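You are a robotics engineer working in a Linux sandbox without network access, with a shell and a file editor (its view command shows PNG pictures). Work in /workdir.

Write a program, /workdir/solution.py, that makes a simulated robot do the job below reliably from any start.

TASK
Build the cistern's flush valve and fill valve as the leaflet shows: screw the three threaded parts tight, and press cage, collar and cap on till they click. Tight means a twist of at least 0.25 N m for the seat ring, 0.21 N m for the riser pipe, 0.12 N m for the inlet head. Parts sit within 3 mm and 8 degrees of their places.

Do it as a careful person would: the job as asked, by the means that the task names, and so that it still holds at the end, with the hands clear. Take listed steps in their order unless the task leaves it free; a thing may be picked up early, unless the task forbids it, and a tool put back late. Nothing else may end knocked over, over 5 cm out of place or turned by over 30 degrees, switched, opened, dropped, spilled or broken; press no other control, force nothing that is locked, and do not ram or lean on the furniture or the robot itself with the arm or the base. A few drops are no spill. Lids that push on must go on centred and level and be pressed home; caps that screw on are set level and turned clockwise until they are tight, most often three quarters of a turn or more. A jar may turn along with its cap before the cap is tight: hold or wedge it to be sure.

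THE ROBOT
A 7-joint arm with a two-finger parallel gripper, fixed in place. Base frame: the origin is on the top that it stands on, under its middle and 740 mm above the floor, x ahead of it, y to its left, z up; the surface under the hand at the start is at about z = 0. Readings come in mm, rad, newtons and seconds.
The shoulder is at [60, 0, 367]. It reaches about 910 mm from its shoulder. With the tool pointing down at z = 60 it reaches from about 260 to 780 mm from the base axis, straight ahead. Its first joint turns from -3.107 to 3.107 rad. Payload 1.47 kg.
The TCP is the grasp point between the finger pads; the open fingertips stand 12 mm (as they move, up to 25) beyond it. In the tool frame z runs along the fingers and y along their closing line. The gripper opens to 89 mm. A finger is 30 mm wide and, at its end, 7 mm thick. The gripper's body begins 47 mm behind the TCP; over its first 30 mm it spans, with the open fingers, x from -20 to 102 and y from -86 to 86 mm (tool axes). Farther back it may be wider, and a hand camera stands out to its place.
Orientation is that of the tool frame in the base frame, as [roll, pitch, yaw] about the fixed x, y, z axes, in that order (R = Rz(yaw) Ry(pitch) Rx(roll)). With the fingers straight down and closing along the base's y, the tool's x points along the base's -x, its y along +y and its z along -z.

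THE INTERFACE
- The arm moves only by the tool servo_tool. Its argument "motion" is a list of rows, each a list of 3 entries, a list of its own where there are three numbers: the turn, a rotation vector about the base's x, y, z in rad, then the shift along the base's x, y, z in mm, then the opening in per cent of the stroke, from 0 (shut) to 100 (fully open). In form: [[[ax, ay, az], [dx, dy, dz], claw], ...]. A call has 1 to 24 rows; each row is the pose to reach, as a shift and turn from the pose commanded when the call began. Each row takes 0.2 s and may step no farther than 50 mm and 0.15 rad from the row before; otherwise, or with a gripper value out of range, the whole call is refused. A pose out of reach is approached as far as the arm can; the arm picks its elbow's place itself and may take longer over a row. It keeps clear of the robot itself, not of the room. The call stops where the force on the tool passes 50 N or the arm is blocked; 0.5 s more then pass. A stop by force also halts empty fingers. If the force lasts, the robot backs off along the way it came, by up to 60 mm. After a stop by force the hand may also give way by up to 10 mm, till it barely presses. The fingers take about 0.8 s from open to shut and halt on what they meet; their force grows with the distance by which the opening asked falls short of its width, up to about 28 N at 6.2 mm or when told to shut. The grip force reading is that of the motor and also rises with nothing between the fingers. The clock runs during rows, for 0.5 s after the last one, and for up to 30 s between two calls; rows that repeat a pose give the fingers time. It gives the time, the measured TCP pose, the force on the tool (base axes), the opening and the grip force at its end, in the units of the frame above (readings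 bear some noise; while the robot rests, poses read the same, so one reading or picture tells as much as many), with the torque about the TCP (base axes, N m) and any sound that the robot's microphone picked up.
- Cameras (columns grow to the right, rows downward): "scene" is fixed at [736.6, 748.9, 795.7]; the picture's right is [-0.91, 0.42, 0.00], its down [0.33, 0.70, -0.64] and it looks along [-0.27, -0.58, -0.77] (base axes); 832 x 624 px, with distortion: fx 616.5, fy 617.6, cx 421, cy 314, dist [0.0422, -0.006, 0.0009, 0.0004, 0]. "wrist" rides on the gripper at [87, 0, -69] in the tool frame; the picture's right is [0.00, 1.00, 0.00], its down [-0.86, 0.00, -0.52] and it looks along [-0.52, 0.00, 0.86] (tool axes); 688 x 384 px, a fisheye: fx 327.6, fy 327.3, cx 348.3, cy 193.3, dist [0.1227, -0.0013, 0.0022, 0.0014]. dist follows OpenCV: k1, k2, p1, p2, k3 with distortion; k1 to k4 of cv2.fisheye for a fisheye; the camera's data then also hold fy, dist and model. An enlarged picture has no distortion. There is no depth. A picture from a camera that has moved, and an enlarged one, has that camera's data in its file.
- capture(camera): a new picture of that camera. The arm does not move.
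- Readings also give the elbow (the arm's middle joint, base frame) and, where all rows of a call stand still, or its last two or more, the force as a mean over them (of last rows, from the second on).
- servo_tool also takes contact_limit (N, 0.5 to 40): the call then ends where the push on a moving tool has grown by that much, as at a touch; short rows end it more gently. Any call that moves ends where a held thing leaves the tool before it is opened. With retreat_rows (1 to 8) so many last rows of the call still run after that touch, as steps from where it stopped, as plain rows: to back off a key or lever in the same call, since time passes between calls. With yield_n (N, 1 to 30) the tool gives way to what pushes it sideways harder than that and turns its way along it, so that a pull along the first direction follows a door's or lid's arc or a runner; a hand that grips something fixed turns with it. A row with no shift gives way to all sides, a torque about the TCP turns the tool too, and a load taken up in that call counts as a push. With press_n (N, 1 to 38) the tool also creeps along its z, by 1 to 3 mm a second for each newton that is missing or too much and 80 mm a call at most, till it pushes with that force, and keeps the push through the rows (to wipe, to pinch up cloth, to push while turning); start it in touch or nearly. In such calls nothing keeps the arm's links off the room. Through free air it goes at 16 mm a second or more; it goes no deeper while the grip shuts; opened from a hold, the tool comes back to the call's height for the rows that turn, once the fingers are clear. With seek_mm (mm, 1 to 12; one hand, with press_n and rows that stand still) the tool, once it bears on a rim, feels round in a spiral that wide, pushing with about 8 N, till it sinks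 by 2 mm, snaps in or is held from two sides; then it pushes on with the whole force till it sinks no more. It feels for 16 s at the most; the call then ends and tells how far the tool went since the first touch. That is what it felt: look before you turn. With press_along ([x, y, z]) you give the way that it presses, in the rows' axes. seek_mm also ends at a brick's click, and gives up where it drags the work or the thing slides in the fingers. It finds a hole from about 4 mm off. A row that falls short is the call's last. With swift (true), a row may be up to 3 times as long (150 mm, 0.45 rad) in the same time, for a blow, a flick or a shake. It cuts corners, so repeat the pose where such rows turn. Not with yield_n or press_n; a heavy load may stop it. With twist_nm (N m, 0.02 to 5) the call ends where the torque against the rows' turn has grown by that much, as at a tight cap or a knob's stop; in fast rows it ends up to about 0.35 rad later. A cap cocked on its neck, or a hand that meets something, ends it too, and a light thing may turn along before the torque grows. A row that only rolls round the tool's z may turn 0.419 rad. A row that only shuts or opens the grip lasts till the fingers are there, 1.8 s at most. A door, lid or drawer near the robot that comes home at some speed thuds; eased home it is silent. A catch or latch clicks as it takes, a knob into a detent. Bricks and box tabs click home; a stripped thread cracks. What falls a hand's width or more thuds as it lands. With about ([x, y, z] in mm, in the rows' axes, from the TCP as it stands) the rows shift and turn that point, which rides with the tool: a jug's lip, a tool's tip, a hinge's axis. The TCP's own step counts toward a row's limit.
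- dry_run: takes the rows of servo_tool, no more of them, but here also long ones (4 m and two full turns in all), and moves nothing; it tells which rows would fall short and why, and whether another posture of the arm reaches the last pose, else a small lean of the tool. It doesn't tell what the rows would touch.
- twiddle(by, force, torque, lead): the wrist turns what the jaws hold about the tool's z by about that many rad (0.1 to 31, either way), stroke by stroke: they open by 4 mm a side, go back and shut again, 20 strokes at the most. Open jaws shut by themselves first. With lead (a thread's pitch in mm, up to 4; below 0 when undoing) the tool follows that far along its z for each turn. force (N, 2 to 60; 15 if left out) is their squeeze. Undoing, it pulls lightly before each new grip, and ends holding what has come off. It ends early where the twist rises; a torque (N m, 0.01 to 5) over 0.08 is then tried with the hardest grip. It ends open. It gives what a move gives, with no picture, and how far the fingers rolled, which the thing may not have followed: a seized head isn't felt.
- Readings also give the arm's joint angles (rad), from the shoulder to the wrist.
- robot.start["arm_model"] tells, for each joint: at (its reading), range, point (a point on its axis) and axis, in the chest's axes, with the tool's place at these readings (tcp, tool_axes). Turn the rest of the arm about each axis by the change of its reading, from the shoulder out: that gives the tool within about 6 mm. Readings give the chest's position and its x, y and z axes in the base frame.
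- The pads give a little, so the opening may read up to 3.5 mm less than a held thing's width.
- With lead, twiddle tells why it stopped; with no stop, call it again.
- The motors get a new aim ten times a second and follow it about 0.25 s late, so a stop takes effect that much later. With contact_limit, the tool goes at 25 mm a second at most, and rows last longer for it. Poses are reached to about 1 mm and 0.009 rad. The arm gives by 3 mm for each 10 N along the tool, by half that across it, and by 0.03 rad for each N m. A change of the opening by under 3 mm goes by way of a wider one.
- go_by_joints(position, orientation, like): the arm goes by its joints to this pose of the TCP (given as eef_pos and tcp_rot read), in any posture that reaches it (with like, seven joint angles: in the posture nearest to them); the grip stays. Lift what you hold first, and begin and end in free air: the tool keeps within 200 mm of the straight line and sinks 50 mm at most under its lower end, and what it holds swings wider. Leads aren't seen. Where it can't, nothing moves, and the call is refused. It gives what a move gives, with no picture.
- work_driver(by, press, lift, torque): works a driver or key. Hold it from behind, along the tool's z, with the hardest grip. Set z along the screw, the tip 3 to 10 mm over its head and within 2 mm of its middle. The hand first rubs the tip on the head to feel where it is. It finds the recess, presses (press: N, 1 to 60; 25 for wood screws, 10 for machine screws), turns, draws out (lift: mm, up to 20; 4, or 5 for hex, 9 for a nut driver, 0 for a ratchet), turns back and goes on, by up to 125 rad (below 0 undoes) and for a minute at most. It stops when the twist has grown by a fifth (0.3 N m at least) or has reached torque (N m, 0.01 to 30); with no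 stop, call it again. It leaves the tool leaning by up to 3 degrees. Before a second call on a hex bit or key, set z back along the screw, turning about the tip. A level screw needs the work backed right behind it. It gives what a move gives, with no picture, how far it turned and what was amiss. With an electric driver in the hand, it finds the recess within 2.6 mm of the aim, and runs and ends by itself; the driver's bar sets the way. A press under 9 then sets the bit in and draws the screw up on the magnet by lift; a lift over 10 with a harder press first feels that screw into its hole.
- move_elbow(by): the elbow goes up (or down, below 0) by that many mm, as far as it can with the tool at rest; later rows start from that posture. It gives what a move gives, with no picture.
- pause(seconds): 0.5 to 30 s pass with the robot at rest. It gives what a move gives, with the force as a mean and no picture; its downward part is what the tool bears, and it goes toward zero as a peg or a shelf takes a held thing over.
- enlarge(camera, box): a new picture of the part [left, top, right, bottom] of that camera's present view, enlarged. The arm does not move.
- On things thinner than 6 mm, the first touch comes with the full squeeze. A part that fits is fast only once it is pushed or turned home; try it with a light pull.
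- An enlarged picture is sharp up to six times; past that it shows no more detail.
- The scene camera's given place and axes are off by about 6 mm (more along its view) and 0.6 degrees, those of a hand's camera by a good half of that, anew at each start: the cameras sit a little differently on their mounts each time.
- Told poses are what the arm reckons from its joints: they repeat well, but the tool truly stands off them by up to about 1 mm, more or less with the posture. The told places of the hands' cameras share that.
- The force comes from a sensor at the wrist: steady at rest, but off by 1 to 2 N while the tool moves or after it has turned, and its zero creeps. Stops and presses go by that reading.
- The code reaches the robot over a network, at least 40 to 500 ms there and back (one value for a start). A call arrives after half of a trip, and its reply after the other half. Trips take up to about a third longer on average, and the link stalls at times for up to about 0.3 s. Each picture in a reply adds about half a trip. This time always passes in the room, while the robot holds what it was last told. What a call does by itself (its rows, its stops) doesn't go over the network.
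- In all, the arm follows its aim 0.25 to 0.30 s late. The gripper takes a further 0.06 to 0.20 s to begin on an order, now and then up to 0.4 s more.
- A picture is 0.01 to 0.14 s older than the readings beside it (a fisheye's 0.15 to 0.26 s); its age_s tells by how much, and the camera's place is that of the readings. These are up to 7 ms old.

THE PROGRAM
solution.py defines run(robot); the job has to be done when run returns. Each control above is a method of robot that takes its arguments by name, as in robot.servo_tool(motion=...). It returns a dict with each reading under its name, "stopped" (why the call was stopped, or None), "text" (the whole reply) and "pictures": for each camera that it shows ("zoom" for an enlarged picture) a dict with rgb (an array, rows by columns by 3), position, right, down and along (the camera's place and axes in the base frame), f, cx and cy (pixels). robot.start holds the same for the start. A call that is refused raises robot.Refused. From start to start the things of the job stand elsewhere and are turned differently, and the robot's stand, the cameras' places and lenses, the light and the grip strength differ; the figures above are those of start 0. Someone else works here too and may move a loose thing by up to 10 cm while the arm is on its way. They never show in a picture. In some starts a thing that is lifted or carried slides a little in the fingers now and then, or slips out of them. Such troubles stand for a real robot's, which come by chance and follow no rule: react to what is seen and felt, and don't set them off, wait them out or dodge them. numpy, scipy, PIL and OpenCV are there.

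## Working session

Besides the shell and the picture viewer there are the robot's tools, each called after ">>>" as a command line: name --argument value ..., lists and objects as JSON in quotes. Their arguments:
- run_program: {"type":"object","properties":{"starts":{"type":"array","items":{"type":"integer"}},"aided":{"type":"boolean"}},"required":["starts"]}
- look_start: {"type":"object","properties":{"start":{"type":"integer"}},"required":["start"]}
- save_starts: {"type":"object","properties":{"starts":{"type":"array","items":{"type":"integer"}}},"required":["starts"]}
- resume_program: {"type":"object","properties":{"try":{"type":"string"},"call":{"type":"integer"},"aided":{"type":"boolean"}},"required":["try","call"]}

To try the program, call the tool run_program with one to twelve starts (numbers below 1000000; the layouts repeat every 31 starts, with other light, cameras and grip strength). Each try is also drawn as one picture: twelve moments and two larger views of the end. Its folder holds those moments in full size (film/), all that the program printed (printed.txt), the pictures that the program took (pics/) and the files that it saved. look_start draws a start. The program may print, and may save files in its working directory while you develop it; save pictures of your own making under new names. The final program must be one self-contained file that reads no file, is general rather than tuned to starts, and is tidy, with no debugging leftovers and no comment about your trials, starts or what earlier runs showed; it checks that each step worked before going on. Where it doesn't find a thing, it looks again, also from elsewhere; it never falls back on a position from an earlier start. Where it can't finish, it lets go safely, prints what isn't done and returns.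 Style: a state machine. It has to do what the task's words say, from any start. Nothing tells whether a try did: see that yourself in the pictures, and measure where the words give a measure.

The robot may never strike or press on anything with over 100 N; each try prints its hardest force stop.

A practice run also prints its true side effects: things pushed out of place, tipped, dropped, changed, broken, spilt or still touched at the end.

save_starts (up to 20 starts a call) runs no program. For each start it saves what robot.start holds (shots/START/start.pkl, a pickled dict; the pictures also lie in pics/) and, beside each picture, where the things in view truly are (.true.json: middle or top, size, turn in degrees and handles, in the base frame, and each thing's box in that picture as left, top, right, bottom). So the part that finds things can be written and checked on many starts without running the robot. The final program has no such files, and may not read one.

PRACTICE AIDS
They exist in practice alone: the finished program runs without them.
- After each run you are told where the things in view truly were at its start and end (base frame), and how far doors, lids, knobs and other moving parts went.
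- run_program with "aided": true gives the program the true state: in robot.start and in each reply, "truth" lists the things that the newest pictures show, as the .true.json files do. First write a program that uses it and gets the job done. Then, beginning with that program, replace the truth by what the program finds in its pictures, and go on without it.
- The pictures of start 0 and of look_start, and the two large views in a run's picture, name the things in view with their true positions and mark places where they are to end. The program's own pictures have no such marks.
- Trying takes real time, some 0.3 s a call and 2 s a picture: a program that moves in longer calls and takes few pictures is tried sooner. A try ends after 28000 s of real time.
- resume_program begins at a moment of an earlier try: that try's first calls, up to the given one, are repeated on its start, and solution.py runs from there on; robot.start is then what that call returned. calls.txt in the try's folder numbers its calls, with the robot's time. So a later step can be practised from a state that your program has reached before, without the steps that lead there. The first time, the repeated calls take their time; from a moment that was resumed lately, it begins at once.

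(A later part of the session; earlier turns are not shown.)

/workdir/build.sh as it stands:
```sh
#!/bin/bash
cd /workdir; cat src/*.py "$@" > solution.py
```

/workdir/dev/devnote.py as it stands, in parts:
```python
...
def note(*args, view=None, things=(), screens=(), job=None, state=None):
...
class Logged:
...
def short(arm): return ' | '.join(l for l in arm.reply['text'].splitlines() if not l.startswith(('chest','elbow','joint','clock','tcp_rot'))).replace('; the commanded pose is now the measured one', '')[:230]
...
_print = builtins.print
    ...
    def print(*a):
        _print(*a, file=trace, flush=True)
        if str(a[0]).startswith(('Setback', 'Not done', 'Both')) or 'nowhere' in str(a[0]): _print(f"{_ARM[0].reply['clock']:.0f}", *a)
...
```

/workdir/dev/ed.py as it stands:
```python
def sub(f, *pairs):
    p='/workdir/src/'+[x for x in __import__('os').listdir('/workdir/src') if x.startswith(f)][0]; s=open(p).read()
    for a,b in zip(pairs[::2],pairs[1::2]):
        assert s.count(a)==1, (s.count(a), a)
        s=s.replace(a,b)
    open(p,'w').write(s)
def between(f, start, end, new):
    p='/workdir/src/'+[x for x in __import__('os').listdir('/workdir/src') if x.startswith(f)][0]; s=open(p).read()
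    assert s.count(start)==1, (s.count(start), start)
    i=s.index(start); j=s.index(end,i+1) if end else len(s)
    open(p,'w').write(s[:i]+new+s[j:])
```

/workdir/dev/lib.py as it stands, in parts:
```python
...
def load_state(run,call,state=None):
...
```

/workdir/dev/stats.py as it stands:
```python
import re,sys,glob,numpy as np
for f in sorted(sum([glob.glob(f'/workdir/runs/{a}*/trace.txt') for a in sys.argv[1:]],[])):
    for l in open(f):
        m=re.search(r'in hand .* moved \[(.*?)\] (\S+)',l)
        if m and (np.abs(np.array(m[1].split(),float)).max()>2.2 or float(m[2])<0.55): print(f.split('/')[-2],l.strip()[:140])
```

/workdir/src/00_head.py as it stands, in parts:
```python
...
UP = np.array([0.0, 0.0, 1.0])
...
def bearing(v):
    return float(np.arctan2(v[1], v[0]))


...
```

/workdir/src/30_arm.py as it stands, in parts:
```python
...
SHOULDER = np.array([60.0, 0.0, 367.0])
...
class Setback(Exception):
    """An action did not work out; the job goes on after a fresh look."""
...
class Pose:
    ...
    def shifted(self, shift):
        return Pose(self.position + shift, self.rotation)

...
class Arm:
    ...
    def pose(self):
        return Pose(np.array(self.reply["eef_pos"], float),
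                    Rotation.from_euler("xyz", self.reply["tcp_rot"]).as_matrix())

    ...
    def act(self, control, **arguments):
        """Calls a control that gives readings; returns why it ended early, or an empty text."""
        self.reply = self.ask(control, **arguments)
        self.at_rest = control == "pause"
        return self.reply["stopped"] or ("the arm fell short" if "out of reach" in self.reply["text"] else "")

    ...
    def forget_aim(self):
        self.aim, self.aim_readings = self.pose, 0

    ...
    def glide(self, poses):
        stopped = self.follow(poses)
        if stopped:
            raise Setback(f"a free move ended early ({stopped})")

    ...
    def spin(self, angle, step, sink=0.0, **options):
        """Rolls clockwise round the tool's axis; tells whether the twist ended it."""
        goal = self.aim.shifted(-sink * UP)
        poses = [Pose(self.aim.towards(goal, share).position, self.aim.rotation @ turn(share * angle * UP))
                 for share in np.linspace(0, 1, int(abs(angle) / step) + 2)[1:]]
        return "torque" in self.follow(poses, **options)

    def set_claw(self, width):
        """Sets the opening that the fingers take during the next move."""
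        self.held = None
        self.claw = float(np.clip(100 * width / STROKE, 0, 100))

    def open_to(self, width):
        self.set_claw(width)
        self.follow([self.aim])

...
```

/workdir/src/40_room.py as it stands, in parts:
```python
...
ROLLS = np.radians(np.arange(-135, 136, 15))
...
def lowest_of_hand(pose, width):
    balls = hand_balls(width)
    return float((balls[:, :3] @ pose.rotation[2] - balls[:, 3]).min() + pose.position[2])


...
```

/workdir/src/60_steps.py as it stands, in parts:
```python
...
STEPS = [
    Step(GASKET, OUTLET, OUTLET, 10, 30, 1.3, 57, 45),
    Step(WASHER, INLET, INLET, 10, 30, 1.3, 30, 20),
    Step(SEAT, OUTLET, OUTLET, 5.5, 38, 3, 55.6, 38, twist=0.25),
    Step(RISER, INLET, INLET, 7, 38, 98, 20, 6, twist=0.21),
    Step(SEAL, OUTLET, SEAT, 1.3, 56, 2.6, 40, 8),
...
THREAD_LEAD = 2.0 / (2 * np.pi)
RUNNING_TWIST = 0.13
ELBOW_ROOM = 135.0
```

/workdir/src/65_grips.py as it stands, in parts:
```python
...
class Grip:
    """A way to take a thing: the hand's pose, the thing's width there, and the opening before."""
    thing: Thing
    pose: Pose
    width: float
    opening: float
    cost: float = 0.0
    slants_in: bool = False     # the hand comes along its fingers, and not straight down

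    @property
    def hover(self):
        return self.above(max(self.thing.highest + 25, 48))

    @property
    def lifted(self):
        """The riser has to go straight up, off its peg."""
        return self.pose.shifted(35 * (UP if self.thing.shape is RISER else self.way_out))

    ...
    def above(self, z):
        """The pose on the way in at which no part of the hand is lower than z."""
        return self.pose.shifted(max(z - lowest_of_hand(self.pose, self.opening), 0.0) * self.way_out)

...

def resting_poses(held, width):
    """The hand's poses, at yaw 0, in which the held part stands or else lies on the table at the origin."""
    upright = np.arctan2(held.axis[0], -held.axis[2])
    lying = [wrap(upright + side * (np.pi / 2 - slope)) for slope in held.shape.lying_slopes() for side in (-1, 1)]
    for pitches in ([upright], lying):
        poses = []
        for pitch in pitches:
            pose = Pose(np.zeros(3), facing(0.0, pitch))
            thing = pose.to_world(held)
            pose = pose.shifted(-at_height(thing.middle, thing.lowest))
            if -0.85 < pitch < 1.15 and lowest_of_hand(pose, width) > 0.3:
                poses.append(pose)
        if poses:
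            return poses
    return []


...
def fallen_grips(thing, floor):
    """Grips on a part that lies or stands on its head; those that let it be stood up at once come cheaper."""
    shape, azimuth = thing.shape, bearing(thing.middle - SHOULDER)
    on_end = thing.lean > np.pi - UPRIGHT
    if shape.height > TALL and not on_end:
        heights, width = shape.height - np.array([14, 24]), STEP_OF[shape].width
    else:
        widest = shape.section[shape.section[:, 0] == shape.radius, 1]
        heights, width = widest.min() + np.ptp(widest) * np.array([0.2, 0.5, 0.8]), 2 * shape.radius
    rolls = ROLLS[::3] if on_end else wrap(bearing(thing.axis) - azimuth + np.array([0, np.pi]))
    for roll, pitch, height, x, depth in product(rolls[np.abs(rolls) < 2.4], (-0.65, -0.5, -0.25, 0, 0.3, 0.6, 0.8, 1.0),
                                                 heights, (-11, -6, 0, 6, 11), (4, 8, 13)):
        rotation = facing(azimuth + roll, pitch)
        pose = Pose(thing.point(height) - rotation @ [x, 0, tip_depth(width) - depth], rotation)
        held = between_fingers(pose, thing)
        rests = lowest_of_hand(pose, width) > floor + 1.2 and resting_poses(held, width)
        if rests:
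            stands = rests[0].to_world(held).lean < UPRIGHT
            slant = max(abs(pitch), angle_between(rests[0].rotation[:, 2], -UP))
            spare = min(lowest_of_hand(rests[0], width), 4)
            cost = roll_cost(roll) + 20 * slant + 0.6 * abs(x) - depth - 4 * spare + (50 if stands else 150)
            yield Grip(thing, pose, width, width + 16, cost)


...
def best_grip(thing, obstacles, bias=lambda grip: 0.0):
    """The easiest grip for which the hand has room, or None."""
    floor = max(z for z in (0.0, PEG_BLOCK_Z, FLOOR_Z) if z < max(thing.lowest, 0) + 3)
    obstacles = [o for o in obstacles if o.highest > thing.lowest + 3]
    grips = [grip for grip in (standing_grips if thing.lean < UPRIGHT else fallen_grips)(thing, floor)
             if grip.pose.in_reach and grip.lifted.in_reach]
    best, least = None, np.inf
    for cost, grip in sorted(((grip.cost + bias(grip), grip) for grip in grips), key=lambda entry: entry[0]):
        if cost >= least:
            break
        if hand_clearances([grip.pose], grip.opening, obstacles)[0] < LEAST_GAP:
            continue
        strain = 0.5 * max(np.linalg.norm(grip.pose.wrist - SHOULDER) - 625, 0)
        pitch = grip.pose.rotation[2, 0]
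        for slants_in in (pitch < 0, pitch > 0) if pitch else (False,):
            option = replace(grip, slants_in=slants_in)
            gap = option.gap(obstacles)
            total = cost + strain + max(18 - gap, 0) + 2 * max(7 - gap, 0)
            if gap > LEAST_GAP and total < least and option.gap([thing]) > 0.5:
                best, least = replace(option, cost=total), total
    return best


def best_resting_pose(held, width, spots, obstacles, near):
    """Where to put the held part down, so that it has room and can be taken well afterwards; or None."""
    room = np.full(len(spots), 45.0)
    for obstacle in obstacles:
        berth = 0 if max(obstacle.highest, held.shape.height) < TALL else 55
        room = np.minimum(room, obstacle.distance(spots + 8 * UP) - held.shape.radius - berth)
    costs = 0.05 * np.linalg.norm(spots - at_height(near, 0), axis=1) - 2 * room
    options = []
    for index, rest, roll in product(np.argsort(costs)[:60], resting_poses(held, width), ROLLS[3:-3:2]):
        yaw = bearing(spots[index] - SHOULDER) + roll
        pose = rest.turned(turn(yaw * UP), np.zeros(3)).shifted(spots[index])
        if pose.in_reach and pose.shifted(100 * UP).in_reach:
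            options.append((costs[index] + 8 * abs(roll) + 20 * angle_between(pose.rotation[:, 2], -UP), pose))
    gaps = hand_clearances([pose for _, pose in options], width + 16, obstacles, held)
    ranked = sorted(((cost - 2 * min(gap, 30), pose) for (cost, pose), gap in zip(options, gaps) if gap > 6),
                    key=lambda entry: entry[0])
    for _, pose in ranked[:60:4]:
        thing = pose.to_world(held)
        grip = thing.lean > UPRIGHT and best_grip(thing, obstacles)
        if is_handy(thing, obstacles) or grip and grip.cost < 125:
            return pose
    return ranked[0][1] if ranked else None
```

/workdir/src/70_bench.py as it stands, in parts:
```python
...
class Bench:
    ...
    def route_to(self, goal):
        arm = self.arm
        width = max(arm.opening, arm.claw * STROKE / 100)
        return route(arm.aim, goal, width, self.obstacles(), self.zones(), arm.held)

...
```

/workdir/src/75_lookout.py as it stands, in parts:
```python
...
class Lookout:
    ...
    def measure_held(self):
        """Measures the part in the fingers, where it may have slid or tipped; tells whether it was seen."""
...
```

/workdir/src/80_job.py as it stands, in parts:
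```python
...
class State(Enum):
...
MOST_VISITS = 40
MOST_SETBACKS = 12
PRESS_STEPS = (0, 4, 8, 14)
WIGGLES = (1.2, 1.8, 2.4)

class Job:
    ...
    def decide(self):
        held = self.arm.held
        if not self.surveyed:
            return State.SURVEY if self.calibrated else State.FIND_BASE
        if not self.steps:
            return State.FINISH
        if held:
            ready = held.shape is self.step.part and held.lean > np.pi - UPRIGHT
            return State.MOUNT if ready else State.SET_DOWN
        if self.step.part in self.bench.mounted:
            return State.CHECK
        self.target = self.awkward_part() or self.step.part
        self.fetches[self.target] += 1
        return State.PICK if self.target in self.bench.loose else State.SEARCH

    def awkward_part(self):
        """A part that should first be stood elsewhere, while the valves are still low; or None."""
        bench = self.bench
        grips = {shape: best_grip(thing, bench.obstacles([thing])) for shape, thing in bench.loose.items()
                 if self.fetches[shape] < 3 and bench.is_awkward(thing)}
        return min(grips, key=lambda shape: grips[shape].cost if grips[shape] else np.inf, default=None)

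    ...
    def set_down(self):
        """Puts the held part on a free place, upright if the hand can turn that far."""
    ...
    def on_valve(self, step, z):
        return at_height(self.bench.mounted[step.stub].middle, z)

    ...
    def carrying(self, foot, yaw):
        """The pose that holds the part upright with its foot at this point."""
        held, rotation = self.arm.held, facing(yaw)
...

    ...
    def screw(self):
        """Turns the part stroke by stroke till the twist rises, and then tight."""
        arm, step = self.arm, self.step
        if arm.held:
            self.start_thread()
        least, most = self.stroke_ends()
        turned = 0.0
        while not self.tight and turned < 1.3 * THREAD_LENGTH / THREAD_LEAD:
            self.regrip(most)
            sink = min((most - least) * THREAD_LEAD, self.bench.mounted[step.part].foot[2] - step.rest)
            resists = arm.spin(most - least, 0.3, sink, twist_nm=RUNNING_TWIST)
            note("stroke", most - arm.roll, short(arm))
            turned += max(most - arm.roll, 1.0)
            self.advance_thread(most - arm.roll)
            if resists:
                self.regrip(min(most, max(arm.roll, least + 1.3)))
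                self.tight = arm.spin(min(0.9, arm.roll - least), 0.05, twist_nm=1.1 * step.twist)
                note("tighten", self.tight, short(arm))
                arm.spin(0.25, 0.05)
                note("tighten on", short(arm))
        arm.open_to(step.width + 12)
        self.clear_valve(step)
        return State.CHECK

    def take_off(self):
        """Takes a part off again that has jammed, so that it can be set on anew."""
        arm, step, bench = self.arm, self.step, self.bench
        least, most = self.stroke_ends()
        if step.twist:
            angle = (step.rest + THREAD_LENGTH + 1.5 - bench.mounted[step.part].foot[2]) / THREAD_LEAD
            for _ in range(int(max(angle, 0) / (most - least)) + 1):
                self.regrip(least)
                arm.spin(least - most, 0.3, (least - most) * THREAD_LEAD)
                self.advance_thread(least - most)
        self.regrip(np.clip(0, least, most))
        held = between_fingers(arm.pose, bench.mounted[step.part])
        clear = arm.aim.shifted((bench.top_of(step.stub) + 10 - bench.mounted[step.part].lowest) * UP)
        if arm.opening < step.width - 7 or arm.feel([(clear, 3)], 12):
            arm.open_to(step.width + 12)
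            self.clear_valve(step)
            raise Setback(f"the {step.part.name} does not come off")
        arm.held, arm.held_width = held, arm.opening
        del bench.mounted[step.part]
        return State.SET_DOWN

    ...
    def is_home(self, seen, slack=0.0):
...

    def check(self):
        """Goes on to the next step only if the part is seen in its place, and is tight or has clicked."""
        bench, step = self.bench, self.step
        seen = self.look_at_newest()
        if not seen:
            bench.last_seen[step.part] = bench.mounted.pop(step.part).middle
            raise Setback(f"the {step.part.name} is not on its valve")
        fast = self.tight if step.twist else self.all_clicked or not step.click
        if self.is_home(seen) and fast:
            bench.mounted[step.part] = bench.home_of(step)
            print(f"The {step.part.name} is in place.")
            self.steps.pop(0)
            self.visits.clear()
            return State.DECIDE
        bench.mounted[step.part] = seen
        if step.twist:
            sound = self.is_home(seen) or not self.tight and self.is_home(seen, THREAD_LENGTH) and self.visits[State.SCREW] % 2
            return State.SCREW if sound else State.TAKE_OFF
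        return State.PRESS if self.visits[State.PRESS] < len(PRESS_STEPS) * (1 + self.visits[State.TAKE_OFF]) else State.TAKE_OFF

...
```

```bash
cd /workdir/dev && python3 - <<'EOF'
from ed import *
sub('65','lowest_of_hand(pose, width) > 0.3:','lowest_of_hand(pose, width) > -fall:',
'def resting_poses(held, width):\n    """The hand\'s poses, at yaw 0, in which the held part stands or else lies on the table at the origin."""',
'def resting_poses(held, width, fall=0.0):\n    """The hand\'s poses, at yaw 0, in which the held part stands or else lies on the table at the origin.\n    The fingers may reach so much lower than the part, which then has to fall that far."""',
'resting_poses(held, width), ROLLS[3:-3:2])','resting_poses(held, width, 3.0), ROLLS[3:-3:2])',
'''    slants_in: bool = False     # the hand comes along its fingers, and not straight down
''','''    slants_in: bool = False     # the hand comes along its fingers, and not straight down,
    run_up: float = 0.0         # and from so much higher than usual
''',
'return self.above(max(self.thing.highest + 25, 48))','return self.above(max(self.thing.highest + 25, 48) + self.run_up)',
'self.pose.shifted(35 * (UP','self.pose.shifted((35 + self.run_up) * (UP',
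'rolls = ROLLS[::3] if on_end','rolls = ROLLS if on_end',
'''        for slants_in in (pitch < 0, pitch > 0) if pitch else (False,):
            option = replace(grip, slants_in=slants_in)
            gap = option.gap(obstacles)
            total = cost + strain + max''','''        for slants_in, run_up in ((pitch < 0, 0), (pitch > 0, 0), (True, 50)) if pitch else ((False, 0),):
            option = replace(grip, slants_in=slants_in, run_up=run_up)
            gap = option.gap(obstacles)
            total = cost + strain + run_up / 10 + max''')
sub('80','''                arm.spin(0.25, 0.05)
                note("tighten on", short(arm))
''','''                self.snug_up()
''','''    def take_off(self):''','''    def snug_up(self):
        """The hand springs back after a stop, so a few small forward turns come last."""
        for _ in range(6):
            self.arm.spin(0.06, 0.04)
            note("snug", self.arm.reply["wrist_torque"])
            if self.arm.reply["wrist_torque"][2] > FIRM_TWIST:
                break

    def take_off(self):''',
'if self.is_home(seen) and fast:','if self.is_home(seen, 1.0 * bool(step.click)) and fast:',
'''        self.target = self.awkward_part() or self.step.part
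''','''        self.target = self.lost_part() or self.awkward_part() or self.step.part
''',
'''    def awkward_part(self):''','''    def lost_part(self):
        bench = self.bench
        return next((shape for shape in bench.missing if shape in bench.last_seen and self.fetches[shape] < MOST_FETCHES), None)

    def awkward_part(self):''',
'self.fetches[shape] < 3 and','self.fetches[shape] < MOST_FETCHES and',
'MOST_SETBACKS = 12\n','MOST_SETBACKS = 12\nMOST_FETCHES = 5\n')
sub('60','RUNNING_TWIST = 0.13\n','RUNNING_TWIST = 0.13\nFIRM_TWIST = 0.36\n')
EOF
cat > hdrop.py <<'EOF'
def hook(job):
    arm, bench = job.arm, job.bench
    rng = np.random.default_rng(int(abs(sum(job.robot.start['eef_pos'])) * 10) + int(job.robot.start['pictures']['scene']['position'][0] * 10) % 1000 + DROP_SEED)
    pool = [s for s in STEPS if s.part.name in DROP_POOL] if DROP_POOL else STEPS
    job.steps = [pool[i] for i in rng.permutation(len(pool))[:DROP_N]]
    job.awkward_part = lambda: None
    job.lost_part = lambda: None
    dropped = {}
    def done(word):
        _print(f"DROP {job.step.part.name}: {word} after {arm.reply['clock'] - dropped.get(job.step.part, 0):.0f} s, picks {job.visits[State.PICK]}")
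        print("DROP", word)
        job.steps.pop(0); job.visits.clear()
        return State.DECIDE if arm.reply['clock'] < 1000 else State.END
    def mount():
        step = job.step
        if step.part in dropped:
            job.lookout.measure_held()
            job.set_down()
            return done("recovered")
        yaw = bearing(job.on_valve(step, 0) - SHOULDER)
        way = bench.route_to(job.carrying(job.on_valve(step, max(step.rest + step.sink + 25, 75)), yaw))
        n = int(rng.integers(2, max(len(way), 3)))
        way = way[:n + 2]
        arm.glide(way[:-24])
        way = way[-24:]
        rows = arm.rows(way)
        arm.set_claw(arm.opening + 6)
        for row in rows[-3:]: row[2] = arm.claw
        arm.act("servo_tool", motion=rows); arm.forget_aim()
        dropped[step.part] = arm.reply['clock']
        job.visits.clear()
        raise Setback(f"TEST DROP of the {step.part.name} at {arm.pose.position.round()}")
    def give_up():
        if arm.held:
            try: job.set_down()
            except Setback: arm.open_to(80)
        return done("FAILED")
    job.mount, job.give_up = mount, give_up
MOST_SETBACKS = 6
DROP_N = 9
DROP_SEED = 0
DROP_POOL = ()
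EOF
cd .. && ./build.sh dev/devnote.py dev/hdrop.py && python3 -c "import solution"
```

```text
(no output)
```

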